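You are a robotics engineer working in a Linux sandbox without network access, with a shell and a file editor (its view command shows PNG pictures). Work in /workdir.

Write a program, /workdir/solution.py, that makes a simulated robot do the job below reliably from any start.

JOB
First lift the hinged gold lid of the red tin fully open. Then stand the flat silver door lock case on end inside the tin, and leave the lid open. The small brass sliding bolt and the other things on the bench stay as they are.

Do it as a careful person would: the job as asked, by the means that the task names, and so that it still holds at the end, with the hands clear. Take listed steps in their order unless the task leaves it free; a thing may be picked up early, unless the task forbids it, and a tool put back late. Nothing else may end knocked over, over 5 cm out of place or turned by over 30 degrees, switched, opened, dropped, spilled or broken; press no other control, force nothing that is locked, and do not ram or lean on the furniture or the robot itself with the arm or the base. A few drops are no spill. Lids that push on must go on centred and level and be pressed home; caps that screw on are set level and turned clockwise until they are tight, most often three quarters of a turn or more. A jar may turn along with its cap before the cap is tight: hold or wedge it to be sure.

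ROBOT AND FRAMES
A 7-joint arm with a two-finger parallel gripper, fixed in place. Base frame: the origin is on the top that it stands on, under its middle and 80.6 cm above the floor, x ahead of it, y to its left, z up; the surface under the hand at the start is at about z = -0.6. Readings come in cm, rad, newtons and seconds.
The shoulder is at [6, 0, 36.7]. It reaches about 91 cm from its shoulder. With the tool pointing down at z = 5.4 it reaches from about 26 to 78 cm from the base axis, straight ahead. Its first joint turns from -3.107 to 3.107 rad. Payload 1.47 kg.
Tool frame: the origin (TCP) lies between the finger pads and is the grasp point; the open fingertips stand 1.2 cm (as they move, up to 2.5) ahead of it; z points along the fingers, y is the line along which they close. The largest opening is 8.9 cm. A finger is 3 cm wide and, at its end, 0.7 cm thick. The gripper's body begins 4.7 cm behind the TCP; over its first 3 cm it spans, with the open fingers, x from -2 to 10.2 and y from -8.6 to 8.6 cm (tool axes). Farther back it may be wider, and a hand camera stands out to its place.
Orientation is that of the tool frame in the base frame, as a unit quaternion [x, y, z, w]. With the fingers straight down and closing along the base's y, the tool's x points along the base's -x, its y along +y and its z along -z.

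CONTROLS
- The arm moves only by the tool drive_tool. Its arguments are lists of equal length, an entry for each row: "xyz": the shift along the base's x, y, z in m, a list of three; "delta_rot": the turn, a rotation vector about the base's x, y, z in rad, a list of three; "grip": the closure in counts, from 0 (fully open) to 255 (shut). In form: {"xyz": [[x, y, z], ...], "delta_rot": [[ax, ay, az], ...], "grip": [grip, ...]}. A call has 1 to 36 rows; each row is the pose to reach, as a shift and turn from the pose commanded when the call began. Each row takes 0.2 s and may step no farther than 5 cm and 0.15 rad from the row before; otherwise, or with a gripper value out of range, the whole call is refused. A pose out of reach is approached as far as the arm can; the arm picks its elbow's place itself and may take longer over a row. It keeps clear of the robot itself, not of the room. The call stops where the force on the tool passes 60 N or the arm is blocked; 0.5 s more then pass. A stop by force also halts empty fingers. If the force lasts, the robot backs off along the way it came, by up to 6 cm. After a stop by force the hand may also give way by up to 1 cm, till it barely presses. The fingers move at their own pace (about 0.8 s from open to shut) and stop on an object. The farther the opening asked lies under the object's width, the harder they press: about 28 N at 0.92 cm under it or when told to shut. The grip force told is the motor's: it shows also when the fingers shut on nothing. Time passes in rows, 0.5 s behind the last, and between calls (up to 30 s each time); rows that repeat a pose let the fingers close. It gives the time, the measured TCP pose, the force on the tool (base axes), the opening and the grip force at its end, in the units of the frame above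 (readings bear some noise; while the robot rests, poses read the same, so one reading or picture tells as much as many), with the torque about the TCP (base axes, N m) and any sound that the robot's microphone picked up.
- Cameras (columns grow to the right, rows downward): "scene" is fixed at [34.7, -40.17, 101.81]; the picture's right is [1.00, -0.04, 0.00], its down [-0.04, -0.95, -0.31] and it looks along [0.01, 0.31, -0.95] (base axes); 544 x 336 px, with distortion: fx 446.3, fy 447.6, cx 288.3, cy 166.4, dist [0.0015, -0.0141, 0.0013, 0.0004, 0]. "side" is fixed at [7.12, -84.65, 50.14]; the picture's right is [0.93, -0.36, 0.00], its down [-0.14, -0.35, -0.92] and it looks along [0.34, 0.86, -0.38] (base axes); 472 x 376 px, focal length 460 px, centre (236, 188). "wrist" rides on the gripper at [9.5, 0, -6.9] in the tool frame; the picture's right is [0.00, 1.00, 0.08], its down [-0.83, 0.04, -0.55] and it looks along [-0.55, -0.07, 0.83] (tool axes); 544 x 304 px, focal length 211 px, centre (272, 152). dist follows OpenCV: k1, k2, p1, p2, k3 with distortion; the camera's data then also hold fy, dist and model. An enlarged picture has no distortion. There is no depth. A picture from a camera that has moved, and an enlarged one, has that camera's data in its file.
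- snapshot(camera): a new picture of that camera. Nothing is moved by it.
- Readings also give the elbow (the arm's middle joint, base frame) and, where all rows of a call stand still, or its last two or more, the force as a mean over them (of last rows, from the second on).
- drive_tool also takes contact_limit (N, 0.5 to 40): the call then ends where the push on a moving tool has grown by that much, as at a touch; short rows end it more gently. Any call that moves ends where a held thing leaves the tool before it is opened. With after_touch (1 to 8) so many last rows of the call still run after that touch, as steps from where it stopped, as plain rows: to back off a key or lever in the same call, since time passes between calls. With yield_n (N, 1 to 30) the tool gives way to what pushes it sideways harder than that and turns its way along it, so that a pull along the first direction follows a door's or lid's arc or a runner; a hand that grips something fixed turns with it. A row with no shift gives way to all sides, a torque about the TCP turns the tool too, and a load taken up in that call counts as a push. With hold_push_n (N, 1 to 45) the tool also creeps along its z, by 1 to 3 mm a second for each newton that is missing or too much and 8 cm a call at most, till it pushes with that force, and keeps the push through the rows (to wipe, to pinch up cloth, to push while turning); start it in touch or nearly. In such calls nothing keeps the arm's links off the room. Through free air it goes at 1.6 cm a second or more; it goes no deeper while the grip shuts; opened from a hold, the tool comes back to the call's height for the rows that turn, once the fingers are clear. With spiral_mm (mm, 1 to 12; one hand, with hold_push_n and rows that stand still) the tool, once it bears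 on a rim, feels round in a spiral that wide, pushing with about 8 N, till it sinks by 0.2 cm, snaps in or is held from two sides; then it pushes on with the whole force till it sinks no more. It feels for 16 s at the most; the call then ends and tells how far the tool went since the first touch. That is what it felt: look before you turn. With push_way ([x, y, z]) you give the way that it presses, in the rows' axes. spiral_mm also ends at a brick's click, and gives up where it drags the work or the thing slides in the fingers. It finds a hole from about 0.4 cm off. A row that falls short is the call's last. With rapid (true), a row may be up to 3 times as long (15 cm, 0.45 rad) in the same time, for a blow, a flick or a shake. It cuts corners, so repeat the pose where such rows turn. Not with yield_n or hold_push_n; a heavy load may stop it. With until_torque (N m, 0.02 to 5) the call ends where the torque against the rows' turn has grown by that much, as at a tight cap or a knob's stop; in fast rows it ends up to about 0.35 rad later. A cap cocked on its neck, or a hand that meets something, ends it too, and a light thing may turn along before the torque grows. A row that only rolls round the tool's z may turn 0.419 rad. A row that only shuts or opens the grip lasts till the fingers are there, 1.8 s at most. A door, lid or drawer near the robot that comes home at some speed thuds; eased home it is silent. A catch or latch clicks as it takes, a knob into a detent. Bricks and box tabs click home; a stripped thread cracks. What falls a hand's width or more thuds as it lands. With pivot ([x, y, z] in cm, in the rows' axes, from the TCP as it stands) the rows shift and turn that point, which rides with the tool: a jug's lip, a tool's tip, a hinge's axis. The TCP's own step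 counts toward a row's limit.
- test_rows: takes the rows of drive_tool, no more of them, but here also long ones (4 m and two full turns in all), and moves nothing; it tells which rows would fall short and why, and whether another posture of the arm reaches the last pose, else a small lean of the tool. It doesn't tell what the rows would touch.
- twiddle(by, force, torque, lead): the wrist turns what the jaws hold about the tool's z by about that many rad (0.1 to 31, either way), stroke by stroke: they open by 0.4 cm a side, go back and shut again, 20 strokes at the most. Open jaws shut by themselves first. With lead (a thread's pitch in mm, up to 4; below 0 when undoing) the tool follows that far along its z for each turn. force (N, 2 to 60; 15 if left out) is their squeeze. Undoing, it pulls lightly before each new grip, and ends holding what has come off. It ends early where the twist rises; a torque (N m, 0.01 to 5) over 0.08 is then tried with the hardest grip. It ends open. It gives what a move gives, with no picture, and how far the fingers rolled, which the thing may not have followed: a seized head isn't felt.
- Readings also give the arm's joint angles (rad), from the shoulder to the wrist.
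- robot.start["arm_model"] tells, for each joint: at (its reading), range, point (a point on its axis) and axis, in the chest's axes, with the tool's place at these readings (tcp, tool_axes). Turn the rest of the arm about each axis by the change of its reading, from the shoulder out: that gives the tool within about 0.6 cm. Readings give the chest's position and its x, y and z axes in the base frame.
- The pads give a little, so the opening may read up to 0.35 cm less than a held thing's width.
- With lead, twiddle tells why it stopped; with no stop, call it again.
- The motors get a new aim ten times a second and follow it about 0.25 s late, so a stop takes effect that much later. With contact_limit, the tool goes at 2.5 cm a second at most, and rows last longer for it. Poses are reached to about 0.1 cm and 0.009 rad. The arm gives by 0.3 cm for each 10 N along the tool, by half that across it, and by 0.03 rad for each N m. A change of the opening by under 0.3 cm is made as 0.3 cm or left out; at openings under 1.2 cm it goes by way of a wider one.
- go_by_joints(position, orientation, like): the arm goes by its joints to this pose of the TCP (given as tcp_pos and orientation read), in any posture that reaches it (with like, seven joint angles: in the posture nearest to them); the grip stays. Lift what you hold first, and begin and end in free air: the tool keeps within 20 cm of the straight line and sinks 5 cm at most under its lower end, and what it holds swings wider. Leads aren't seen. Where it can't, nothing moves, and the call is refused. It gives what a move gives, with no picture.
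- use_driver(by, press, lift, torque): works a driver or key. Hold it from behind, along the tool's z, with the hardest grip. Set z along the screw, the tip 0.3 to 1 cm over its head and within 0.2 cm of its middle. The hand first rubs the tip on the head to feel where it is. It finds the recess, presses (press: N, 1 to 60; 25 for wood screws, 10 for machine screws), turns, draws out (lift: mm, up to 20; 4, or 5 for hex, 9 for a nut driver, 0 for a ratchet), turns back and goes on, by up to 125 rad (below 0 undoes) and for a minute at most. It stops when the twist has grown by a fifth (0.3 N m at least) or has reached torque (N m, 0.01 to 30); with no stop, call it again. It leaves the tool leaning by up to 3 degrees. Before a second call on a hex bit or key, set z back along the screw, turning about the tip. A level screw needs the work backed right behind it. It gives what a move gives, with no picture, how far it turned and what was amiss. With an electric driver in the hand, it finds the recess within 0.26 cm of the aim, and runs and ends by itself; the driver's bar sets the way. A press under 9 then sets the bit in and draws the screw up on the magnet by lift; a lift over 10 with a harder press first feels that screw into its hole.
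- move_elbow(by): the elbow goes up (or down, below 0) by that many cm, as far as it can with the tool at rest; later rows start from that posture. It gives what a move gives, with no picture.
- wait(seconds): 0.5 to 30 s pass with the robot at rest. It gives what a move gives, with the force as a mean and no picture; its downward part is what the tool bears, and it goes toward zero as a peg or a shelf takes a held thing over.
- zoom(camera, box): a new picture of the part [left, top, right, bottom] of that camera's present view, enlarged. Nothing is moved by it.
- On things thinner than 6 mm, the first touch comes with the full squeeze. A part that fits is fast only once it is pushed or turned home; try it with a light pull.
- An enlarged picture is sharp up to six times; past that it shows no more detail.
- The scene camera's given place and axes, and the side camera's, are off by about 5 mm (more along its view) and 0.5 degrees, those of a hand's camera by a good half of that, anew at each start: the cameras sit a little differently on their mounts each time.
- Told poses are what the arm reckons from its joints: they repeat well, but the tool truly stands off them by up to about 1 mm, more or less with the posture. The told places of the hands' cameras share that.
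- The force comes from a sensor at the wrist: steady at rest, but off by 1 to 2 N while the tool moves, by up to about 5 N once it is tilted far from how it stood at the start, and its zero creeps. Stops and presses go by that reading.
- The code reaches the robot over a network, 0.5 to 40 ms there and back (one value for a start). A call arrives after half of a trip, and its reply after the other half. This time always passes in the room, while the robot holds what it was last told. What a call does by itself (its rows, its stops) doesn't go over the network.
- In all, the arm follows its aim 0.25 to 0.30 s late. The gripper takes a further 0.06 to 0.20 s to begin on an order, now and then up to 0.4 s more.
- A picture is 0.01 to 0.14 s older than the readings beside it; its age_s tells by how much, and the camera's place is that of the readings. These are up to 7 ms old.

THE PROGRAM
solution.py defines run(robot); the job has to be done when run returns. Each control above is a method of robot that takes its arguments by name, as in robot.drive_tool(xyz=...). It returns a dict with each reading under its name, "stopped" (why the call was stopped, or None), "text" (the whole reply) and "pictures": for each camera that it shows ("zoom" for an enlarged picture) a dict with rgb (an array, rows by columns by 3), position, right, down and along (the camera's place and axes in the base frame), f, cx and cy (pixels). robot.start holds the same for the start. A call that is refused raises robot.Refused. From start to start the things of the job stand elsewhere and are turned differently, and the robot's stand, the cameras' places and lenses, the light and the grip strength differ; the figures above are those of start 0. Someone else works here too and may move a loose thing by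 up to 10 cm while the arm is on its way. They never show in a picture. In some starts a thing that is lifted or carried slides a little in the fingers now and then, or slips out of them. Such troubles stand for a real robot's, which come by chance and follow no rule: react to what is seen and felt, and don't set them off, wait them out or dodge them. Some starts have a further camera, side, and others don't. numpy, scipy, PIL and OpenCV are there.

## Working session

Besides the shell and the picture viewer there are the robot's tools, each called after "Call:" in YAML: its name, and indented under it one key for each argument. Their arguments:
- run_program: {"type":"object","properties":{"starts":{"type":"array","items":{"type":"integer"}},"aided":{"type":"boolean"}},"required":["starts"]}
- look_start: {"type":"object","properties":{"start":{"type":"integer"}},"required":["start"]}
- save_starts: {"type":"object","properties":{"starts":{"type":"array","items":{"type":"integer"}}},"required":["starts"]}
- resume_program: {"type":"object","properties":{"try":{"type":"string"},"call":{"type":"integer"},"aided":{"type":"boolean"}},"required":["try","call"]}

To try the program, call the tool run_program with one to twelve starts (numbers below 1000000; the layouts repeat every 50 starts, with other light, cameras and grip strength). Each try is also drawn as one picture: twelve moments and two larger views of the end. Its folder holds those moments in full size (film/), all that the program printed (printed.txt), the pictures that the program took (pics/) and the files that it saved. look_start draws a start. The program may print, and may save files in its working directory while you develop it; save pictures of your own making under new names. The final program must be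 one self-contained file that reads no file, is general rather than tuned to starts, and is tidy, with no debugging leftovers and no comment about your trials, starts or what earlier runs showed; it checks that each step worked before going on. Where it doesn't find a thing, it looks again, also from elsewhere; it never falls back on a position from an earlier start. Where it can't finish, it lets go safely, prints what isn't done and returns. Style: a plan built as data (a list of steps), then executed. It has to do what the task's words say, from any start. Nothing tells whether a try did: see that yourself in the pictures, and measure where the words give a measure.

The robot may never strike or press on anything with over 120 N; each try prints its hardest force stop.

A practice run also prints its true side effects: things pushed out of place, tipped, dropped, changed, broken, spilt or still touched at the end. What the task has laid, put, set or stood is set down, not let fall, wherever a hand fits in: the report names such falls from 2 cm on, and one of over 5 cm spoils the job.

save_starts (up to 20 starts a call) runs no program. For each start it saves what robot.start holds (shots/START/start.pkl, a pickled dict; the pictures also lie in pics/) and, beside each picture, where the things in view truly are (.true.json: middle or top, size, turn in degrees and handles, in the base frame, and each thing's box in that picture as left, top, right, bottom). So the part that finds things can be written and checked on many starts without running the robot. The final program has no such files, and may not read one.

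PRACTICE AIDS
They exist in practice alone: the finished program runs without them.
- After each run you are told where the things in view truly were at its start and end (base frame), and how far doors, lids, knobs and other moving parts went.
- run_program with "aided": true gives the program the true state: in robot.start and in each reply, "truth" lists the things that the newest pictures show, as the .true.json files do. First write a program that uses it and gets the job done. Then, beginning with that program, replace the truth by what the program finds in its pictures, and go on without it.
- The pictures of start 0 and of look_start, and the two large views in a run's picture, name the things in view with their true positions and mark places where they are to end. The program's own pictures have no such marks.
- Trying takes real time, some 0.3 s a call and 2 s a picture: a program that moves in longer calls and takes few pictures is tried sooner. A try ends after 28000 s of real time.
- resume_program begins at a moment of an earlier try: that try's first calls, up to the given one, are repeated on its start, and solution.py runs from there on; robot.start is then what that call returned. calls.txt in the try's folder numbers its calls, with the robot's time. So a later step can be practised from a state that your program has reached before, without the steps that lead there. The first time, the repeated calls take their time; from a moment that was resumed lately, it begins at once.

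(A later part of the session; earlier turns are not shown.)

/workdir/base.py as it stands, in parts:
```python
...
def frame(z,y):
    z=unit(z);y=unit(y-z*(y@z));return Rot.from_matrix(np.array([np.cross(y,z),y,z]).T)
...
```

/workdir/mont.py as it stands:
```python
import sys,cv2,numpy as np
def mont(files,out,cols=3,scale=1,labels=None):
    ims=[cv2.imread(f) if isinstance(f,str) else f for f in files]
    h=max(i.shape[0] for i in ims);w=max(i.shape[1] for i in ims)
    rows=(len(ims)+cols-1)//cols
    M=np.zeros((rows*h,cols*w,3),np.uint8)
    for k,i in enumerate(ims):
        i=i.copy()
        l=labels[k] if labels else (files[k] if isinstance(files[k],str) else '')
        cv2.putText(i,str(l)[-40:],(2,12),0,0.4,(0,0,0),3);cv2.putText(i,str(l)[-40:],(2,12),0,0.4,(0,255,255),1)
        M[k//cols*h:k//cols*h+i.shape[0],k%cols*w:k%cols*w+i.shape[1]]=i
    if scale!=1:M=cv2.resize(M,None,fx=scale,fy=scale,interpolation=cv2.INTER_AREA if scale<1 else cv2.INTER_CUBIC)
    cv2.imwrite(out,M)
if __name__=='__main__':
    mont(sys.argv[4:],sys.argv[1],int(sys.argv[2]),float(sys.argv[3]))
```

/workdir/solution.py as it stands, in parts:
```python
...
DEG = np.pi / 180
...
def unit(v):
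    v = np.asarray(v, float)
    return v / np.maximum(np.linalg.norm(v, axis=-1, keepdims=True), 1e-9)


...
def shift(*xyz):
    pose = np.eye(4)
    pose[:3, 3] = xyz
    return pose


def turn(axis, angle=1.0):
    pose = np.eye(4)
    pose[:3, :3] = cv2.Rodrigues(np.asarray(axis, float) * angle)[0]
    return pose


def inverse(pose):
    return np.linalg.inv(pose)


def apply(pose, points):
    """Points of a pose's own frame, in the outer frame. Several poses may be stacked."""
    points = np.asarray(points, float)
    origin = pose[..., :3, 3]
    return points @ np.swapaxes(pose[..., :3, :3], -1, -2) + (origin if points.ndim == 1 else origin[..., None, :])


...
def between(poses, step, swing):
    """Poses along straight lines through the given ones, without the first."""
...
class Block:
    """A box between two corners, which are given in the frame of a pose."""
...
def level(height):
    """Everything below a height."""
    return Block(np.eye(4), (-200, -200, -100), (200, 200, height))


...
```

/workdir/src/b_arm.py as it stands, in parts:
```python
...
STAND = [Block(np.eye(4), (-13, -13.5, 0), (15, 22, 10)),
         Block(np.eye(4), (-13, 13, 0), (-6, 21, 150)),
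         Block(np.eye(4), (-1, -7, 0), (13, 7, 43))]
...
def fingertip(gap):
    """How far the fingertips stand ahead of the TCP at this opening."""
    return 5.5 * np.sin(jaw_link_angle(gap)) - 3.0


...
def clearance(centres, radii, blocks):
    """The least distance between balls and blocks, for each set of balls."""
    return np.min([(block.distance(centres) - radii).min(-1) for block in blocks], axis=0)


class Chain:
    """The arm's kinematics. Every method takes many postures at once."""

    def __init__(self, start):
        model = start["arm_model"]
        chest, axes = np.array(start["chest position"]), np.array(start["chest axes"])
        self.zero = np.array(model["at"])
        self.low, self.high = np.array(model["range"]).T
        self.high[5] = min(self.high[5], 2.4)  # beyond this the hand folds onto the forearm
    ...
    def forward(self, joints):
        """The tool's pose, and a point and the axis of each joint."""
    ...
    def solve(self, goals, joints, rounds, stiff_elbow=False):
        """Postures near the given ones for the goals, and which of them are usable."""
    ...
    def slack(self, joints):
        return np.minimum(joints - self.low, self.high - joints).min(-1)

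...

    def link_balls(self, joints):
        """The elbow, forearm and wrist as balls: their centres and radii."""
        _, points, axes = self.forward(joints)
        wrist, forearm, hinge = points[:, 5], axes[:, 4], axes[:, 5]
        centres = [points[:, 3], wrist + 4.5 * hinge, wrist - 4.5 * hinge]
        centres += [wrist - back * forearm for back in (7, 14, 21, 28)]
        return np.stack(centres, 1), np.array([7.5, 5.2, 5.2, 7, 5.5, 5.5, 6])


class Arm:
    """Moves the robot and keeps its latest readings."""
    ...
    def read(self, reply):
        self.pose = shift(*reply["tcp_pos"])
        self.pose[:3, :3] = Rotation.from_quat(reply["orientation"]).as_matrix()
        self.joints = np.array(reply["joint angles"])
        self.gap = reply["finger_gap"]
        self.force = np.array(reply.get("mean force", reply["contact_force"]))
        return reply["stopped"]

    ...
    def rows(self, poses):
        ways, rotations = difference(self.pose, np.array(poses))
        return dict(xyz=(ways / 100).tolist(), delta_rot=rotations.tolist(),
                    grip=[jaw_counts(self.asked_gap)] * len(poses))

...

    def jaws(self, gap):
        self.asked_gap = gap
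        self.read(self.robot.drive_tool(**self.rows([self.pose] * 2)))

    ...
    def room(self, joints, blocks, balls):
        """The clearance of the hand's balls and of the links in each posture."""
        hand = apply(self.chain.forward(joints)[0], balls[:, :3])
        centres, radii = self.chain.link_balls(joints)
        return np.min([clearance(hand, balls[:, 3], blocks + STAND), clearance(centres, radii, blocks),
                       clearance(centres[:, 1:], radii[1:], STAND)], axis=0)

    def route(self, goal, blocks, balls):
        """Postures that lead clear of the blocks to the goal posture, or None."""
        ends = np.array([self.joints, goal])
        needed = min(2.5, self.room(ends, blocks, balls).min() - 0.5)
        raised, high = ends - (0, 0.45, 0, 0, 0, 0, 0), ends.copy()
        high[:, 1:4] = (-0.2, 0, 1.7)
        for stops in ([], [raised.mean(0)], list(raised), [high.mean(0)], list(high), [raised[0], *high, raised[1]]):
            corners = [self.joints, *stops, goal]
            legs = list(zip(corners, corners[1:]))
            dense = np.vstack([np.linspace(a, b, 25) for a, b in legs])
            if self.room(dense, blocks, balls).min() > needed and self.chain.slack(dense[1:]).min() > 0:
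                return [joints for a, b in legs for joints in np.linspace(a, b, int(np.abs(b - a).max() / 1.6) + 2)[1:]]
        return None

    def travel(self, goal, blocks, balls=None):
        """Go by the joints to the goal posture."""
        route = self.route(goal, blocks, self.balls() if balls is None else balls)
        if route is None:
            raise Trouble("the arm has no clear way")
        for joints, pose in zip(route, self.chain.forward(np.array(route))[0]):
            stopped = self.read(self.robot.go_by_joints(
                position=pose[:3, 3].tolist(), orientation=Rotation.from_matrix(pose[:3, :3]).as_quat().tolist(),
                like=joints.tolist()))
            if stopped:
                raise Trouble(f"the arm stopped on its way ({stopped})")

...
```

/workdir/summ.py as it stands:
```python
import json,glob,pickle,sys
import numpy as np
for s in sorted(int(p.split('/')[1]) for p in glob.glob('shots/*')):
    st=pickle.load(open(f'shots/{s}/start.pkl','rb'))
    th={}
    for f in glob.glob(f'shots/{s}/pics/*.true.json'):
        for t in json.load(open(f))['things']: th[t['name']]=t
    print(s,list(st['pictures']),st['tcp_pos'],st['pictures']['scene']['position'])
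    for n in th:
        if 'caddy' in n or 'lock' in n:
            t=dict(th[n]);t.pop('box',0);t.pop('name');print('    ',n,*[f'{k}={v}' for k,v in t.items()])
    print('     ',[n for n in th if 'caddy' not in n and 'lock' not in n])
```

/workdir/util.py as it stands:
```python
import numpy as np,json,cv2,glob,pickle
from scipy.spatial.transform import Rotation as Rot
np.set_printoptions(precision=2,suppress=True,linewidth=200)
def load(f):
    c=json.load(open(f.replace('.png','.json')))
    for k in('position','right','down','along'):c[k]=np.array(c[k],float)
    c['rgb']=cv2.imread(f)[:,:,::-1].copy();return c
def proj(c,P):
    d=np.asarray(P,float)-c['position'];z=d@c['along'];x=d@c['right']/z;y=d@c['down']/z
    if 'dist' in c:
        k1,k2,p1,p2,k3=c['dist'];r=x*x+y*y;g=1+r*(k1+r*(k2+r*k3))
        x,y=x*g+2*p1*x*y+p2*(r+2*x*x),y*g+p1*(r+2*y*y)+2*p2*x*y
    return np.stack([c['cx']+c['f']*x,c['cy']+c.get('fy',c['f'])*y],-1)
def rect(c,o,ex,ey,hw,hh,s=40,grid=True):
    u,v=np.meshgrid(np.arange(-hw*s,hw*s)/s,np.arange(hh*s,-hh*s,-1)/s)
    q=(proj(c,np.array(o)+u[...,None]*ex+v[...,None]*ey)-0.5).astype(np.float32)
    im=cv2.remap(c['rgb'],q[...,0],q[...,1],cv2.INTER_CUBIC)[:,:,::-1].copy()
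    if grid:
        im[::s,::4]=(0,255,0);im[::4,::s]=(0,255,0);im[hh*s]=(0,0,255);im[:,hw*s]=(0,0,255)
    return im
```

Call:
run_program:
  starts: [0,27,10]
  aided: true

```text
start 0: the program ran to its end; ended at 25 s after 24 calls; force stops 0; side effects: none; picture: runs/007_start0/film.png
truly, at the start (base frame, cm): spiced caddy lid middle [34.5, -29.6, 11.8], turned to 11.7 degrees (shut 0.0, open 105.0); lock case middle [64.1, -5.6, 0.5], turned -6.0 degrees; grinding disc middle [61.7, 8.5, 9.3], turned 11.0 degrees; bolt knob middle [49.6, -7.2, 0.6], slid to -0.0 (shut 0.0, open 2.9); barrel bolt middle [50.0, -7.5, 0.3], turned -43.0 degrees; blue clamp jaw middle [36.7, -3.1, 0.4], slid to -3.45 (shut -3.4, open 10.8); gauge fence middle [41.4, 6.4, 1.5], slid to 0.0 (shut 0.0, open 8.2); sliding clamp middle [36.9, -5.0, 0.4], turned -49.0 degrees; pencil gauge middle [39.3, 8.7, 1.5], turned -48.0 degrees; digital caliper middle [30.4, -13.8, -0.1], turned -54.0 degrees; spiced tea caddy middle [34.4, -29.6, 4.9], turned -24.0 degrees; caliper jaw middle [27.8, -8.1, 0.1], slid to -0.0 (shut 0.0, open 11.0); large screw box middle [63.6, 7.7, 4.2], turned -11.0 degrees
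truly, at the end (base frame, cm): spiced caddy lid middle [34.5, -29.6, 11.8], turned to 11.7 degrees (shut 0.0, open 105.0); lock case middle [64.1, -5.6, 0.5], turned -6.0 degrees; spiced tea caddy middle [34.4, -29.6, 4.9], turned -24.0 degrees; digital caliper middle [30.4, -13.8, -0.1], turned -54.0 degrees; bolt knob middle [49.6, -7.2, 0.6], slid to -0.0 (shut 0.0, open 2.9); caliper jaw middle [27.8, -8.1, 0.1], slid to -0.0 (shut 0.0, open 11.0); blue clamp jaw middle [36.7, -3.1, 0.4], slid to -3.45 (shut -3.4, open 10.8); barrel bolt middle [50.0, -7.5, 0.3], turned -43.0 degrees; sliding clamp middle [36.9, -5.0, 0.4], turned -49.0 degrees; gauge fence middle [41.4, 6.4, 1.5], slid to 0.0 (shut 0.0, open 8.2); door spindle middle [65.4, -11.6, -0.2], turned 0.0 degrees; door spindle middle [66.9, -16.2, -0.2], turned 23.0 degrees; pencil gauge middle [39.3, 8.7, 1.5], turned -48.0 degrees; grinding disc middle [61.7, 8.5, 9.3], turned 11.0 degrees; lock latch middle [66.9, -3.1, 0.2], slid to -0.0 (shut 0.0, open 1.1); large screw box middle [63.6, 7.7, 4.2], turned -11.0 degrees
truly, parts that move: spiced caddy lid turns from 0 (shut) to 105 (open) degrees: 11.7 at the start, 11.7 to 11.7 on the way, 11.7 at the end; bolt knob slides from 0 (shut) to 29 (open) mm: -0 at the start, -0 to -0 on the way, -0 at the end; blue clamp jaw slides from -34 (shut) to 108 (open) mm: -34.5 at the start, -34.5 to -34.5 on the way, -34.5 at the end; gauge fence slides from 0 (shut) to 82 (open) mm: 0 at the start, 0 to 0 on the way, 0 at the end; caliper jaw slides from 0 (shut) to 110 (open) mm: -0 at the start, -0 to -0 on the way, -0 at the end; bevel tongue turns from 0 (shut) to 90 (open) degrees: 0 at the start, 0 to 0 on the way, 0 at the end; lock latch slides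 from 0 (shut) to 11 (open) mm: -0 at the start, -0 to -0 on the way, -0 at the end; strap hinge leaf turns from 0 (shut) to 175 (open) degrees: -0 at the start, -0 to -0 on the way, -0 at the end
True [-7.850e-01 -2.980e-01  2.000e-03  2.018e+00 -2.500e-01  1.435e+00
  2.724e+00]
True [ 0.051 -0.305  0.03   2.026 -0.246  1.422  2.719]
True [ 0.909 -0.305  0.044  2.026 -0.243  1.422  2.714]
True
lock [ 0.105  0.487 -0.028  1.684 -0.316  1.1    2.231] 0.06
True
lock [-0.143  0.07   0.009  2.477  0.546  0.312  2.389] 0.06
True
tin [-1.187 -0.173 -0.035  2.443  0.417  0.993  1.323] 0.11
True
tin [-0.417 -0.243  0.014  2.545 -0.489  0.803 -1.288] 0.11

start 27: the program ran to its end; ended at 25 s after 24 calls; force stops 0; side effects: none; picture: runs/007_start27/film.png
truly, at the start (base frame, cm): spiced caddy lid middle [74.5, -41.6, 13.2], turned to 17.7 degrees (shut 0.0, open 105.0); lock case middle [84.0, -19.5, 0.2], turned -7.0 degrees
truly, at the end (base frame, cm): spiced caddy lid middle [74.5, -41.6, 13.2], turned to 17.7 degrees (shut 0.0, open 105.0); lock case middle [84.0, -19.5, 0.2], turned -7.0 degrees; spiced tea caddy middle [74.4, -41.7, 5.1], turned -38.0 degrees; bolt knob middle [67.1, -22.3, 0.4], slid to -0.0 (shut 0.0, open 3.1); barrel bolt middle [67.6, -22.6, 0.0], turned -36.0 degrees; door spindle middle [84.3, -24.7, -0.6], turned -6.0 degrees; grinding disc middle [79.5, -5.8, 7.7], turned 15.0 degrees; door spindle middle [87.6, -28.6, -0.6], turned 24.0 degrees; lock latch middle [87.1, -16.7, -0.1], slid to -0.0 (shut 0.0, open 1.2); blue clamp jaw middle [55.5, -18.0, 0.1], slid to -3.62 (shut -3.6, open 11.4); large screw box middle [81.6, -6.5, 3.2], turned -7.0 degrees; digital caliper middle [49.3, -29.2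, -0.4], turned -41.0 degrees; sliding clamp middle [55.8, -20.0, 0.1], turned -46.0 degrees; gauge fence middle [55.8, -6.7, 1.2], slid to 0.0 (shut 0.0, open 8.4); caliper jaw middle [45.5, -24.2, -0.2], slid to -0.0 (shut 0.0, open 11.0); strap hinge leaf middle [64.0, -0.8, -0.8], turned to -0.0 degrees (shut 0.0, open 175.0)
truly, parts that move: spiced caddy lid turns from 0 (shut) to 105 (open) degrees: 17.7 at the start, 17.7 to 17.7 on the way, 17.7 at the end; bevel tongue turns from 0 (shut) to 90 (open) degrees: 0 at the start, 0 to 0 on the way, 0 at the end; red clamp jaw slides from -36 (shut) to 114 (open) mm: -36.2 at the start, -36.2 to -36.2 on the way, -36.2 at the end; driver chuck turns from 0 (shut) to 360 (open) degrees: 0 at the start, 0 to 0 on the way, 0 at the end; right screw slides from 0 (shut) to 23 (open) mm: 0 at the start, 0 to 0 on the way, 0 at the end; middle screw slides from 0 (shut) to 23 (open) mm: 0 at the start, 0 to 0 on the way, 0 at the end; lock latch slides from 0 (shut) to 12 (open) mm: -0 at the start, -0 to -0 on the way, -0 at the end; bolt knob slides from 0 (shut) to 31 (open) mm: -0 at the start, -0 to -0 on the way, -0 at the end
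True [-0.564 -0.665  0.     2.449 -0.667  1.175  2.307]
True [ 0.34  -0.665 -0.024  2.445 -0.677  1.185  2.318]
True [ 1.103 -0.672  0.054  2.459 -0.625  1.141  2.276]
True
lock [-0.145  0.829 -0.014  1.257 -0.41   0.693  1.419] 0.1
True
lock [-0.236  0.627 -0.061  1.686  0.089  0.447  2.822] 0.13
True
tin [-0.768  0.686  0.012  1.461  0.737  0.632  0.576] 0.13
True
tin [-0.293  0.731 -0.044  1.34  -0.466  0.805 -0.852] 0.08

start 10: the program ran to its end; ended at 32 s after 27 calls; force stops 0; side effects: none; picture: runs/007_start10/film.png
truly, at the start (base frame, cm): spiced caddy lid middle [37.7, 14.6, 12.7], turned to 5.3 degrees (shut 0.0, open 105.0); lock case middle [30.9, 47.1, 0.7], turned 34.0 degrees; grinding disc middle [18.6, 59.6, 8.6], turned 21.0 degrees
truly, at the end (base frame, cm): spiced caddy lid middle [37.7, 14.6, 12.7], turned to 5.3 degrees (shut 0.0, open 105.0); lock case middle [30.9, 47.1, 0.7], turned 34.0 degrees; spiced tea caddy middle [37.7, 14.7, 5.6], turned -65.0 degrees; digital caliper middle [16.9, 16.2, 0.0], turned -1.0 degrees; bolt knob middle [18.0, 36.8, 0.9], slid to -0.0 (shut 0.0, open 3.2); barrel bolt middle [18.5, 36.5, 0.5], turned -24.0 degrees; caliper jaw middle [10.8, 17.6, 0.2], slid to -0.0 (shut 0.0, open 11.0); blue clamp jaw middle [9.8, 27.6, 0.5], slid to -3.64 (shut -3.6, open 11.4); door spindle middle [40.0, 41.5, -0.1], turned 72.0 degrees; door spindle middle [34.7, 43.5, -0.1], turned 39.0 degrees; sliding clamp middle [11.5, 26.5, 0.5], turned -1.0 degrees; gauge fence middle [4.2, 36.1, 1.6], slid to 0.0 (shut 0.0, open 8.0); lock latch middle [31.4, 51.3, 0.4], slid to -0.0 (shut 0.0, open 1.2); pencil gauge middle [1.2, 36.6, 1.5], turned -10.0 degrees; grinding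 disc middle [18.6, 59.6, 8.6], turned 21.0 degrees; large screw box middle [20.8, 59.1, 3.9], turned -1.0 degrees
truly, parts that move: spiced caddy lid turns from 0 (shut) to 105 (open) degrees: 5.3 at the start, 5.3 to 5.3 on the way, 5.3 at the end; lock latch slides from 0 (shut) to 12 (open) mm: -0 at the start, -0 to -0 on the way, -0 at the end; bolt knob slides from 0 (shut) to 32 (open) mm: -0 at the start, -0 to -0 on the way, -0 at the end; blue clamp jaw slides from -36 (shut) to 114 (open) mm: -36.4 at the start, -36.4 to -36.4 on the way, -36.4 at the end; gauge fence slides from 0 (shut) to 80 (open) mm: 0 at the start, 0 to 0 on the way, 0 at the end; strap hinge leaf turns from 0 (shut) to 175 (open) degrees: -0 at the start, -0 to -0 on the way, -0 at the end; caliper jaw slides from 0 (shut) to 110 (open) mm: -0 at the start, -0 to -0 on the way, -0 at the end
True [-1.503 -0.588 -0.03   2.395  0.653  1.225 -2.372]
True [-0.614 -0.586 -0.04   2.393  0.644  1.223 -2.363]
True [ 0.197 -0.586  0.     2.393  0.672  1.237 -2.388]
True
lock [ 0.731  0.201  0.016  2.201  0.864  0.824 -2.302] 0.09
True
lock [ 0.97   0.209 -0.072  2.159 -2.805 -0.504 -0.684] 0.12
True
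tin [-0.143  0.529 -0.059  1.768 -2.742 -1.325 -1.333] 0.06
True
tin [ 0.913 -0.408  0.021  2.67  -0.41   0.908 -1.278] 0.05
```

```bash
cd /workdir; ls runs/007_start27 runs/007_start27/pics | tr '\n' ' '; python3 mont.py /tmp/a.png 3 1 $(ls runs/007_start27/pics/*.png | tail -9) $(ls runs/007_start10/pics/*.png | tail -3)
```

```text
runs/007_start27: calls.txt film film.png log.pkl pics printed.txt solution.py  runs/007_start27/pics: 000_scene.json 000_scene.png 000_side.json 000_side.png 000_wrist.json 000_wrist.png 003_wrist.json 003_wrist.png 007_wrist.json 007_wrist.png 010_wrist.json 010_wrist.png 011_zoom.json 011_zoom.png 012_scene.json 012_scene.png 015_zoom.json 015_zoom.png 019_zoom.json 019_zoom.png 024_zoom.json 024_zoom.png 027_zoom.json 027_zoom.png 
```

View /tmp/a.png

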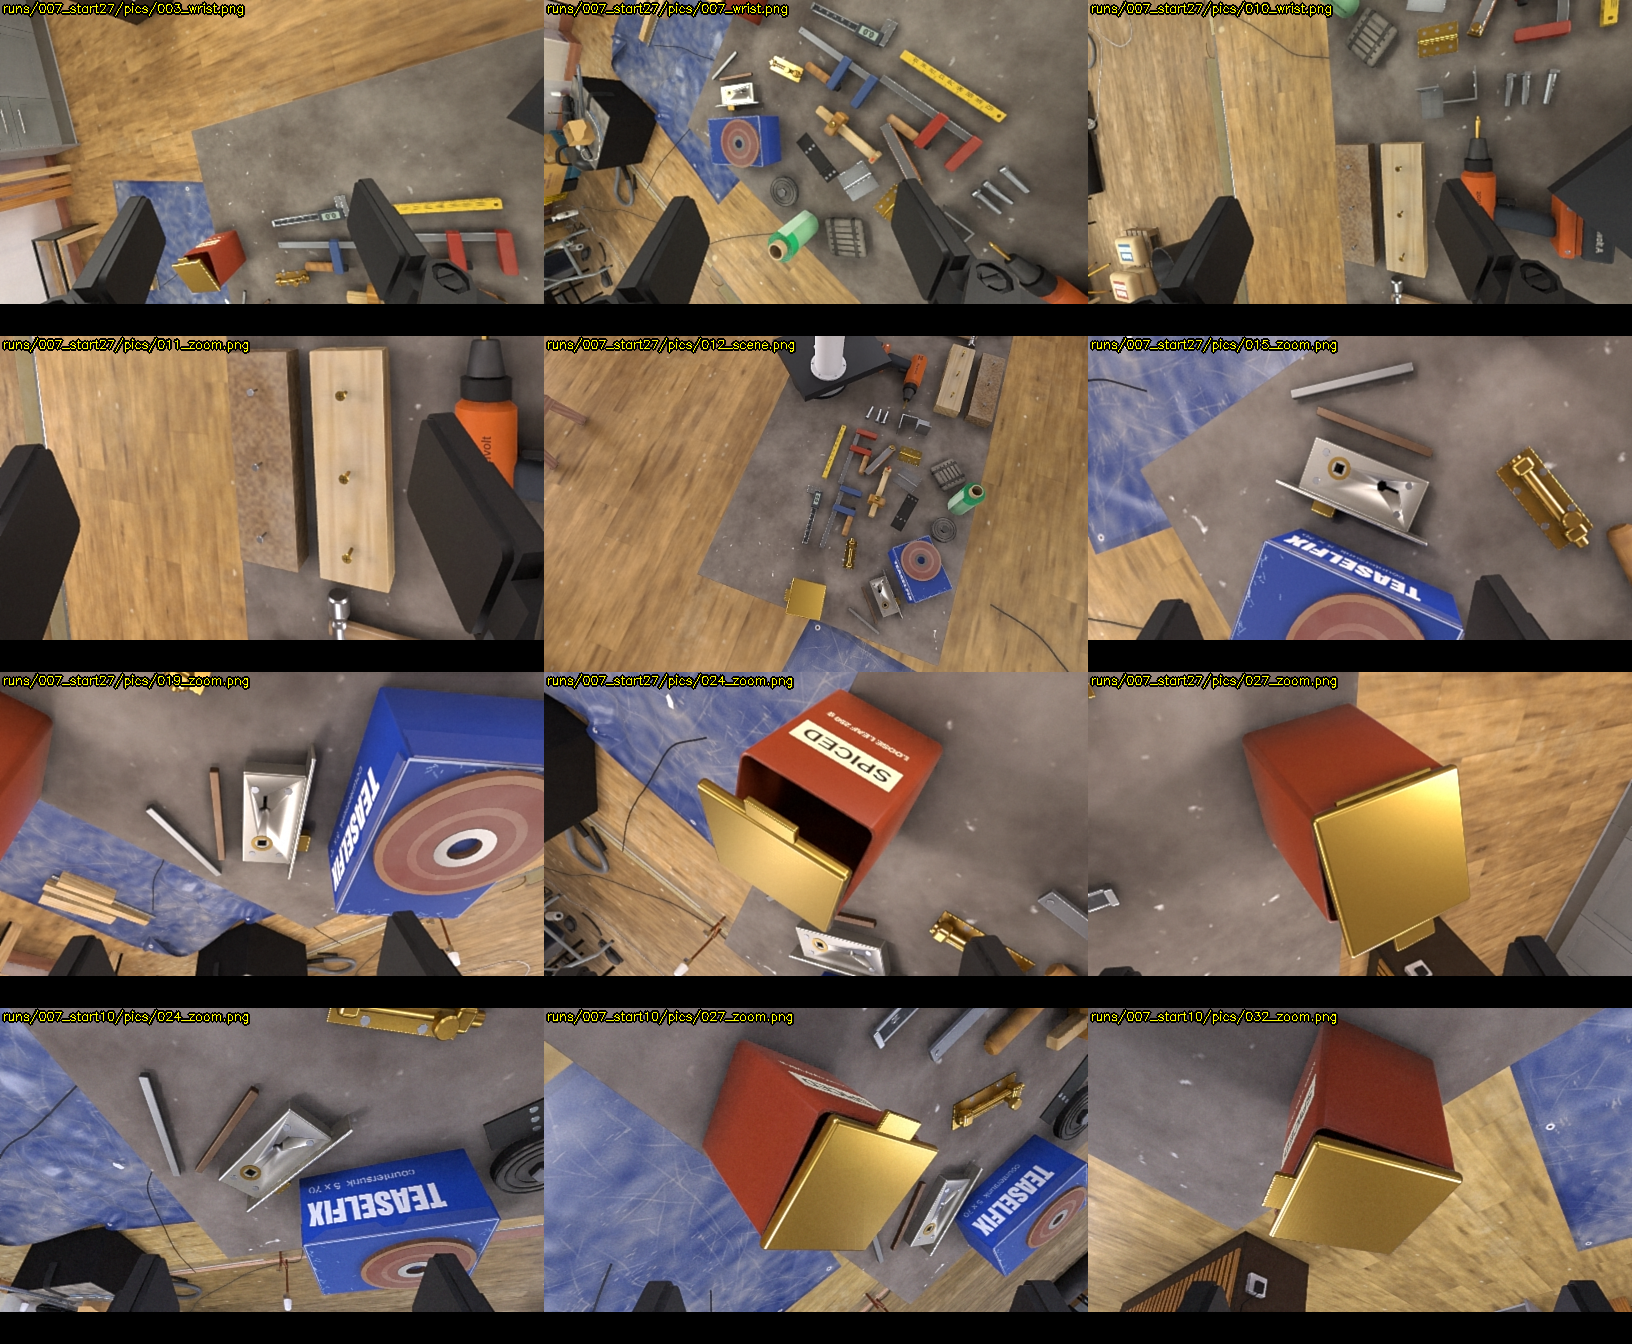

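```bash
cd /workdir
python3 - <<'E'
import re
p='/workdir/src/b_arm.py';s=open(p).read()
old=s[s.index('    def route(self'):s.index('    def travel(self')]
new='''    def route(self, goal, blocks, balls):
        """Postures that lead clear of the blocks to the goal posture, or None."""
        ends = np.array([self.joints, goal])
        needed = [min(2.5, self.room(ends, [block], balls).min() - 0.5) for block in blocks]
        raised, high = ends - (0, 0.45, 0, 0, 0, 0, 0), ends.copy()
        high[:, 1:4] = (-0.2, 0, 1.7)
        for stops in ([], [raised.mean(0)], list(raised), [high.mean(0)], list(high), [raised[0], *high, raised[1]]):
            corners = [self.joints, *stops, goal]
            legs = list(zip(corners, corners[1:]))
            dense = np.vstack([np.linspace(a, b, 25) for a, b in legs])
            if all(self.room(dense, [block], balls).min() > least for block, least in zip(blocks, needed)):
                return [joints for a, b in legs for joints in np.linspace(a, b, int(np.abs(b - a).max() / 1.6) + 2)[1:]]
        return None

'''
s=s.replace(old,new)
s=s.replace('''    def link_balls(self''','''    def follow(self, joints, paths):
        """Follow one path of poses from each posture: the postures, and the worst strain so far."""
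        postures, strains = [], []
        for goals in np.swapaxes(paths, 0, 1):
            joints, good = self.solve(goals, joints, 5)
            postures.append(joints)
            strains.append(np.where(good & (self.slack(joints) > 0.05), self.strain(joints), np.inf))
        return np.stack(postures, 1), np.maximum.accumulate(np.stack(strains, 1), 1)

    def link_balls(self''')
s=s.replace('''    def jaws(self''','''    def can_glide(self, poses):
        return "row" not in str(self.robot.test_rows(**self.rows(poses)).get("would fall short"))

    def jaws(self''')
s=s.replace('''        hand = apply(self.chain.forward(joints)[0], balls[:, :3])
        centres, radii = self.chain.link_balls(joints)
        return np.min([clearance(hand, balls[:, 3], blocks + STAND), clearance(centres, radii, blocks),
                       clearance(centres[:, 1:], radii[1:], STAND)], axis=0)''','''        postures = joints.reshape(-1, 7)
        hand = apply(self.chain.forward(postures)[0], balls[:, :3])
        centres, radii = self.chain.link_balls(postures)
        return np.min([clearance(hand, balls[:, 3], blocks + STAND), clearance(centres, radii, blocks),
                       clearance(centres[:, 1:], radii[1:], STAND)], axis=0).reshape(joints.shape[:-1])''')
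s=s.replace('''class Chain:''','''def hand_clearance(poses, balls, blocks):
    return clearance(apply(np.asarray(poses), balls[:, :3]), balls[:, 3], blocks)


class Chain:''')
open(p,'w').write(s)
E
cat > src/d_things.py <<'E'
# ---------------------------------------------------------------- the things

class Tin:
    """State: x, y, bench height, the yaw of the front, scale, the lid's angle."""
    HALF, HEIGHT, WALL = 4.5, 11.5, 0.3
    HINGE = np.array([-4.7, 0, 11.7])
    LID = np.array([(0.2, -4.5, 0), (9.2, 4.5, 0.6)])
    TAB = np.array([(9.2, -1.5, 0.15), (10.4, 1.5, 0.5)])
    FULLY_OPEN = 105 * DEG

    def __init__(self, state):
        self.state = np.array(state, float)
        self.scale, self.angle = self.state[4:6]
        self.pose = shift(*self.state[:3]) @ turn(Z, self.state[3])

    def lid_pose(self, angle):
        return self.pose @ shift(*self.HINGE * self.scale) @ turn(Y, -angle)

    def body(self):
        return Block(self.pose, *np.array([(-self.HALF, -self.HALF, 0), (self.HALF, self.HALF, self.HEIGHT)]) * self.scale)

    def walls(self):
        wall = np.array([(self.HALF - self.WALL, -self.HALF, 0), (self.HALF, self.HALF, self.HEIGHT)]) * self.scale
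        return [Block(self.pose @ turn(Z, side * np.pi / 2), *wall) for side in range(4)]

    def lid(self):
        return [Block(self.lid_pose(self.angle), *part * self.scale) for part in (self.LID, self.TAB)]


class Lock:
    """Its x runs along it to the latch's end, its y to the faceplate, its z out of the keyhole."""
    BODY = np.array([(-5.4, -2.62, 0), (5.4, 2.37, 1.45)])
    PLATE = np.array([(-7.5, 2.37, 0), (7.5, 2.62, 2.2)])
    LATCH = np.array([(1.5, 2.62, 0.3), (3.7, 3.8, 1.3)])

    def __init__(self, pose, scale):
        self.pose, self.scale = pose, scale
        self.width = (self.PLATE[1, 1] - self.BODY[0, 1]) * scale

    def outline(self):
        """Points along its edges, in its own frame."""
        lines = [np.linspace((low[0], y, z), (high[0], y, z), int(high[0] - low[0]) + 1)
                 for low, high in (self.BODY, self.PLATE, self.LATCH)
                 for y in (low[1], high[1]) for z in (low[2], high[2])]
        return np.vstack(lines) * self.scale


E
cat > src/f_plans.py <<'E'
# ---------------------------------------------------------------- choosing grasps

CLUTTER = 5.0           # how high small things on the bench may reach
TALL = 16.0             # how high things may reach that were not looked at
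OVERSWING = 3 * DEG     # the lid is swung this far past its stop
PAD_HALF = 1.5


def pad_grip(facing, slant, point, gap):
    """The tool's pose with the pads' foremost corner at the point.

    The fingers point along the z of `facing`, turned by the slant about its y.
    Where an edge of the pads lies nearly square to that z, they slide along it, to cover the point well.
    """
    side, lean = (1 if slant >= 0 else -1), abs(slant)
    if lean < np.pi / 4:
        slide = -min(PAD_HALF, 0.12 / max(np.tan(lean), 1e-6))
    else:
        slide = min(1.2, 0.12 * abs(np.tan(lean)))
    return (shift(*point) @ facing @ shift(side * slide, 0, 0) @ turn(Y, slant)
            @ shift(side * PAD_HALF, 0, -fingertip(gap)))


def lid_grips(tin):
    """Ways to hold the lid, in its own frame: (tool pose, width held, opening, cost)."""
    (_, _, under), (edge, side, top) = Tin.LID * tin.scale
    tab_low, tab_high = Tin.TAB * tin.scale
    tab_width, tab_thickness = (tab_high - tab_low)[1:]
    tab_root = (edge + 0.22, 0, (tab_low[2] + tab_high[2]) / 2)
    by_sides = turn(Y, -np.pi / 2)
    by_faces = by_sides @ turn(Z, np.pi / 2)
    grips = []
    for slant in np.arange(-90, 91, 15) * DEG:
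        corner_on = abs(np.sin(2 * slant))
        grips.append((pad_grip(by_sides, slant, tab_root, tab_width), tab_width, tab_width + 1.6, 1.0 + 0.5 * corner_on))
        grips.append((pad_grip(by_faces, slant, tab_root, tab_thickness), tab_thickness, 1.9, 0.5 + 0.5 * corner_on))
    for slant in np.arange(-120, 121, 30) * DEG:
        spot = (edge - 1.6, -np.sign(slant) * (side - 1.6), (under + top) / 2)
        pose = shift(*spot) @ turn(Z, -slant) @ by_faces @ shift(0, 0, -fingertip(top - under))
        grips.append((pose, top - under, 2.0, 0.0))
    return [(pose @ turn(Z, flip), *rest) for pose, *rest in grips for flip in (0, np.pi)]


def lid_strokes(arm, tin, others):
    """Strokes that swing the lid farther open, the best first."""
    grips = lid_grips(tin)
    last = Tin.FULLY_OPEN + OVERSWING
    angles = np.linspace(tin.angle, last, max(int((last - tin.angle) / (6 * DEG)), 0) + 2)
    lid_poses = np.array([tin.lid_pose(angle) for angle in angles])
    back = shift(0, 0, -4)
    paths, tight = [], []
    for pose, width, opening, _ in grips:
        arc = lid_poses @ pose
        paths.append([shift(0, 0, 7) @ arc[0] @ back, arc[0] @ back, *arc])
        swept = np.concatenate([between(paths[-1][:3], 1, 1), arc])
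        room = np.min([hand_clearance(swept, arm.balls(gap), [tin.body()]) for gap in (width, opening)], axis=0)
        tight.append(np.minimum.accumulate(room)[-len(arc):])
    paths, tight = np.array(paths), np.array(tight)
    usable = np.flatnonzero(tight[:, 1] > 0.05)
    index, joints = arm.chain.postures(paths[usable, 0])
    index = usable[index]
    if not len(index):
        return
    postures, strain = arm.chain.follow(joints, paths[index])
    balls = arm.balls(4.5)
    room = np.minimum(arm.room(postures, others + [level(tin.state[2] + CLUTTER)], balls),
                      arm.room(postures, [tin.body()], balls[balls[:, 3] > 1]) + 1)
    room = np.minimum.accumulate(room, 1)
    cost = (strain + np.where(room > 1, 3 / np.maximum(room, 1), np.inf))[:, 2:]
    can_leave = arm.chain.solve((paths[index, 2:] @ back).reshape(-1, 4, 4), postures[:, 2:].reshape(-1, 7), 6)[1]
    cost[~can_leave.reshape(cost.shape) | (tight[index] < 0.05)] = np.inf
    cost += (np.array([grip[3] for grip in grips])[index] + 0.7 * np.abs(joints[:, 2]))[:, None]
    cost += np.where(angles < last, 3 + 2.5 * np.abs(last - 35 * DEG - angles), 0)
    cost[:, (angles < tin.angle + 20 * DEG) & (angles < last)] = np.inf
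    for best in np.argsort(cost.min(1)):
        end = np.argmin(cost[best])
        if np.isinf(cost[best, end]):
            return
        path, (_, width, opening, _) = paths[index[best]], grips[index[best]]
        yield dict(joints=joints[best], near=path[1], arc=list(path[2:end + 3]), away=path[end + 2] @ back,
                   width=width, opening=opening, angle=min(angles[end], Tin.FULLY_OPEN), cost=cost[best, end], kind=index[best] // 2)


def lock_grip(lock, end, dip):
    """The tool's pose, in the lock's frame, that holds it across its width near one end.

    The fingers dip towards its middle. They sit so near the end that only their thin tips enter the tin.
    """
    rim = (Tin.HEIGHT - Tin.WALL - Lock.PLATE[1, 0]) * lock.scale
    corner = min(rim + 2.3 * np.sin(dip) - 0.8 * np.cos(dip) + 0.1, Lock.BODY[1, 0] * lock.scale - 0.2)
    heading = turn(Z, np.pi if end > 0 else 0)
    return (heading @ shift(-corner, 0, 0.25) @ turn(Y, np.pi / 2 + dip) @ turn(Z, np.pi)
            @ shift(PAD_HALF, 0, -fingertip(lock.width)))


def lock_picks(arm, lock, tin, neighbours, wanted=0.45):
    """Ways to pick up the lying lock from which it can be stood in the tin, the best first.

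    Where a neighbour leaves no room for the knuckles, the hand comes down leaning away from it,
    and then swings the lock's end aside on the bench while it straightens up.
    """
    blocks = neighbours + [tin.body(), *tin.lid()]
    opening, snug = lock.width + 1.0, lock.width + 0.5
    rises = np.array([shift(0, 0, height) for height in (12, 9, 6, 3, 0)])
    picks = []
    for end, dip in product((-1, 1), np.array([45, 40, 50, 55, 60]) * DEG):
        grip = lock_grip(lock, end, dip)
        spot = apply(grip, (-PAD_HALF, 0, fingertip(lock.width)))
        entries, seats = [], []
        for lean, side in product(np.arange(0, 15, 1.5) * DEG, (-1, 1)):
            foot = shift(*spot) @ shift(0, side * (opening / 2 + 0.5), 0)
            entries.append((8 * lean, lock.pose @ shift(0, -side * lean, 0) @ foot @ turn(X, -side * lean) @ inverse(foot) @ grip
                            @ shift(0, 0, fingertip(lock.width) - fingertip(opening))))
            pivot = shift(-end * 2.8, 0, 0)
            seats.append((8 * lean, lock.pose @ pivot @ turn(Z, side * end * lean) @ inverse(pivot) @ grip))
        cost, chosen = 2 * abs(dip - 45 * DEG), []
        for options, gap in ((entries, opening), (seats, snug)):
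            room = np.array([hand_clearance(rises @ pose, arm.balls(gap), blocks).min() for _, pose in options])
            costs = np.array([option[0] for option in options]) + 6 * np.maximum(wanted - room, 0)
            costs[room < -0.3] = np.inf
            cost += costs.min()
            chosen.append(options[np.argmin(costs)][1])
        entry, seat = chosen
        if np.isinf(cost):
            continue
        path = np.concatenate([rises @ entry, rises[::-1] @ seat])
        _, joints = arm.chain.postures(path[:1])
        setting = next(lock_settings(arm, Lock(inverse(grip), lock.scale), tin, neighbours), None) if len(joints) else None
        if setting is None:
            continue
        postures, strain = arm.chain.follow(joints, np.tile(path, (len(joints), 1, 1, 1)))
        wrist = arm.balls()[arm.balls()[:, 3] > 3.9]
        room = arm.room(postures, blocks + [level(lock.pose[2, 3] + CLUTTER)], wrist).min(1)
        costs = cost + setting["cost"] + strain[:, -1] + 0.7 * np.abs(joints[:, 2])
        costs += np.where(room > 0.5, 3 / np.maximum(room, 0.5), np.inf)
        picks += [dict(joints=q, entry=entry, seat=seat, grip=grip, opening=opening, snug=snug, cost=c,
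                       info=(end, round(dip / DEG), round(cost, 1), round(setting["cost"], 1)))
                  for q, c in zip(joints, costs) if np.isfinite(c)]
    return sorted(picks, key=lambda pick: pick["cost"])


def laden_balls(arm, held):
    """The hand together with the lock, whose pose is given in the tool frame."""
    points = apply(held.pose, held.outline())
    return np.vstack([arm.balls(held.width + 0.5), np.column_stack([points, np.zeros(len(points))])])


def lock_settings(arm, held, tin, others):
    """Ways to stand the held lock in the tin, the best first.

    The lock goes in with a slight cant, which keeps its latch off the wall and leaves it nearly upright.
    """
    down = np.sign(held.pose[:3, 3] @ held.pose[:3, 0])
    hanging = turn(X, -4 * DEG) @ turn(Y, down * np.pi / 2)
    foot = apply(hanging, held.outline())[:, 2].min()
    tool = hanging @ inverse(held.pose)
    middle = apply(hanging, (0, 0, 1.3))[0], apply(tool, (PAD_HALF, 0, fingertip(held.width)))[1]
    tool = shift(-middle[0], -middle[1], Tin.WALL * tin.scale - foot) @ tool
    balls = laden_balls(arm, held)
    walls, lid = tin.walls(), tin.lid()
    above = Tin.HEIGHT * tin.scale + 2.5
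    rises = np.array([shift(0, 0, height) for height in (above, 10, 7, 4, 2, 0)])
    offsets = np.array(list(product((-1.2, -0.6, 0, 0.6, 1.2), (-0.25, 0, 0.25))))
    nudges = np.array([shift(*offset, 0) for offset in offsets])
    paths, costs = [], []
    for yaw in np.arange(24) * 15 * DEG:
        poses = tin.pose @ turn(Z, yaw) @ nudges @ tool
        room = np.minimum(hand_clearance(poses, balls, walls), hand_clearance(poses, balls, lid) - 0.2)
        cost = 8 * np.maximum(0.6 - room, 0) + 0.4 * np.abs(offsets).sum(1)
        best = np.argmin(cost)
        if room[best] > 0.05 and hand_clearance(rises @ poses[best], balls, lid).min() > 0.3:
            paths.append(rises @ poses[best])
            costs.append(cost[best] + 0.7 * abs(np.sin(2 * yaw)))
    if not paths:
        return
    paths = np.array(paths)
    index, joints = arm.chain.postures(paths[:, 0])
    if not len(index):
        return
    postures, strain = arm.chain.follow(joints, paths[index])
    bulk = balls[balls[:, 3] > 1]
    room = np.minimum(arm.room(postures, others + [tin.body(), *lid], bulk),
                      arm.room(postures, [level(tin.state[2] + CLUTTER)], bulk) + 1).min(1)
    cost = np.array(costs)[index] + strain[:, -1] + 0.7 * np.abs(joints[:, 2])
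    cost += np.where(room > 0.4, 1 / np.maximum(room, 0.4), np.inf)
    for best in np.argsort(cost + 0.25 * np.linalg.norm(joints - arm.joints, axis=1)):
        if np.isfinite(cost[best]):
            yield dict(joints=joints[best], above=paths[index[best], 0], seat=paths[index[best], -1], cost=cost[best])


E
cat > truth.py <<'E'
def true_tin(th):
    T=th['spiced caddy lid'];s=th['lock case']['size'][0]/15;fr=np.cross(Z,unit(T['axis']))
    p=np.array(T['pivot'])+fr*4.7*s-Z*11.7*s
    return Tin([*p,np.arctan2(fr[1],fr[0]),s,T['now']*DEG])
def true_lock(th):
    L=th['lock case'];s=L['size'][0]/15
    return Lock(shift(*L['centre'][:2],(L['foot_top_z'][0]+L['centre'][2]-1.1*s)/2)@turn(Z,L['yaw']*DEG),s)
def true_box(th):
    B=th.get('large screw box')
    if not B:return []
    h=np.array(B['size'])/2
    return [Block(shift(*B['centre'])@turn(Z,B['yaw']*DEG),-h,h+(0,0,.6))]
E
cat > off1.py <<'E'
import glob,json,pickle,time,sys
for f in sorted(glob.glob('src/[a-f]_*.py'))+['truth.py']:exec(open(f).read())
np.set_printoptions(precision=2,suppress=True,linewidth=200)
class R:pass
for s in [int(a) for a in sys.argv[1:]] or range(40):
    r=R();r.start=pickle.load(open(f'shots/{s}/start.pkl','rb'));th={}
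    for f in glob.glob(f'shots/{s}/pics/*.true.json'):
        for t in json.load(open(f))['things']: th[t['name']]=t
    for f in sorted(glob.glob(f'runs/*_start{s}/log.pkl'))[:1]:
        for e in pickle.load(open(f,'rb'))[0]:
            for t in e['truth']: th.setdefault(t['name'],t)
    A=Arm(r);tin=true_tin(th);lock=true_lock(th);box=true_box(th);t0=time.time();o=f'{s}:'
    for k in range(4):
        st=next(lid_strokes(A,tin,box),None)
        if st is None:o+=' NOLID';break
        k=st['kind'];o+=f" [{'side' if k<26 and k%2==0 else 'face' if k<26 else 'deep'}{k//2*15-90 if k<26 else (k-26)*30-120} to {st['angle']/DEG:.0f} c{st['cost']:.1f}]"
        tin=Tin([*tin.state[:5],st['angle']])
        if tin.angle>104*DEG:break
    tin=Tin([*tin.state[:5],Tin.FULLY_OPEN]);t1=time.time()
    P=lock_picks(A,lock,tin,box)
    print(o,'box' if box else '',(P[0]['info'][:2],*map(float,P[0]['info'][2:]),round(float(P[0]['cost']),1)) if P else 'NOPICK','%.1f %.1f'%(t1-t0,time.time()-t1))
E
python3 off1.py
```

```text
0: [side-15 to 105 c2.1] box ((-1, 45), 1.5, 2.8, 5.3) 0.4 0.7
1: [side-15 to 105 c2.0] box ((-1, 45), 0.0, 2.1, 3.1) 0.4 0.7
2: [side-90 to 105 c2.5]  ((-1, 45), 0.0, 1.7, 3.0) 0.2 0.7
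3: [side-75 to 105 c4.7]  ((-1, 45), 0.0, 1.7, 2.7) 0.2 0.6
4: [side-75 to 105 c3.9]  ((-1, 45), 0.0, 3.4, 4.5) 0.2 0.6
5: [face-90 to 105 c2.1]  ((-1, 45), 0.0, 1.4, 2.7) 0.5 0.7
6: [side-75 to 105 c2.1] box ((-1, 45), 0.0, 2.3, 3.3) 0.3 0.7
7: [side-45 to 51 c6.5] [deep30 to 105 c0.6]  ((-1, 45), 0.0, 2.3, 3.4) 0.7 0.7
8: [side-30 to 74 c5.6] [deep60 to 105 c0.5]  ((-1, 45), 0.0, 2.5, 3.7) 0.8 0.7
9: [side-30 to 74 c5.8] [deep-60 to 105 c0.6]  ((-1, 40), 0.2, 2.1, 3.9) 0.8 0.7
10: [face-75 to 105 c2.7] box ((-1, 50), 0.2, 1.5, 2.9) 0.3 0.9
11: [deep30 to 105 c1.2] box ((-1, 45), 2.1, 3.0, 6.4) 0.4 0.7
12: [deep-90 to 105 c2.2]  ((-1, 45), 0.0, 2.1, 3.1) 0.2 0.6
13: [side-30 to 105 c2.3]  ((-1, 45), 0.0, 2.1, 3.1) 0.4 0.7
14: [side-15 to 105 c2.8]  ((-1, 45), 0.0, 2.1, 3.2) 0.5 0.7
15: [side-90 to 105 c2.5]  ((-1, 55), 0.3, 1.1, 2.5) 0.2 0.6
16: [side-30 to 74 c5.4] [deep0 to 105 c0.6] box ((-1, 45), 0.0, 2.7, 3.9) 0.8 0.8
17: [deep90 to 105 c1.7]  ((-1, 45), 0.0, 2.9, 4.0) 0.6 0.7
18: [side-75 to 105 c2.1]  ((-1, 45), 0.0, 3.3, 4.6) 0.3 0.7
19: [face0 to 105 c1.9]  ((-1, 45), 0.0, 1.8, 2.9) 0.4 0.7
20: [face-15 to 105 c1.5]  ((-1, 45), 0.0, 2.1, 3.2) 0.4 0.7
21: [face30 to 105 c3.0]  ((-1, 50), 0.2, 2.6, 3.6) 0.4 0.7
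22: [side-60 to 45 c6.6] [deep-60 to 105 c0.6]  ((-1, 45), 0.0, 1.8, 2.9) 0.6 0.7
23: [side-15 to 105 c3.0]  ((-1, 45), 0.0, 2.8, 3.9) 0.4 0.7
24: [face90 to 105 c2.3]  ((-1, 50), 0.2, 2.8, 3.9) 0.2 0.6
25: [face90 to 105 c3.4]  ((-1, 45), 0.0, 1.4, 2.5) 0.5 0.7
26: [deep-60 to 105 c0.9]  ((-1, 45), 0.0, 1.5, 2.6) 0.4 0.7
27: [deep30 to 105 c1.0] box ((-1, 50), 3.3, 1.9, 6.4) 0.3 0.7
28: [side-75 to 105 c2.3]  ((-1, 40), 4.3, 2.4, 8.4) 0.3 0.6
29: [side-15 to 105 c3.2]  ((-1, 45), 0.0, 1.4, 2.4) 0.4 0.7
30: [deep0 to 105 c0.9]  ((-1, 45), 0.0, 2.5, 3.5) 0.4 0.7
31: [side-15 to 105 c2.2]  ((-1, 50), 0.2, 2.5, 3.5) 0.3 0.7
32: [side-15 to 105 c3.5]  ((-1, 45), 0.0, 2.5, 3.5) 0.4 0.7
33: [side-60 to 105 c2.2]  ((-1, 45), 0.0, 2.8, 4.0) 0.3 0.6
34: [side-90 to 105 c3.3]  ((-1, 50), 0.2, 3.9, 5.2) 0.2 0.6
35: [face90 to 105 c2.7] box ((-1, 50), 0.2, 2.3, 3.7) 0.4 0.8
36: [side-30 to 74 c6.5] [deep-60 to 105 c0.9] box ((-1, 45), 0.0, 2.9, 4.0) 0.9 0.7
37: [side-15 to 51 c7.0] [side60 to 105 c2.7]  ((-1, 50), 0.2, 3.4, 4.7) 0.9 0.7
38: [deep-30 to 105 c1.1] box ((-1, 50), 0.2, 1.3, 2.8) 0.4 0.8
39: [side-90 to 74 c6.3] [deep-30 to 105 c0.5]  ((-1, 45), 0.0, 2.8, 3.8) 0.5 0.7
```

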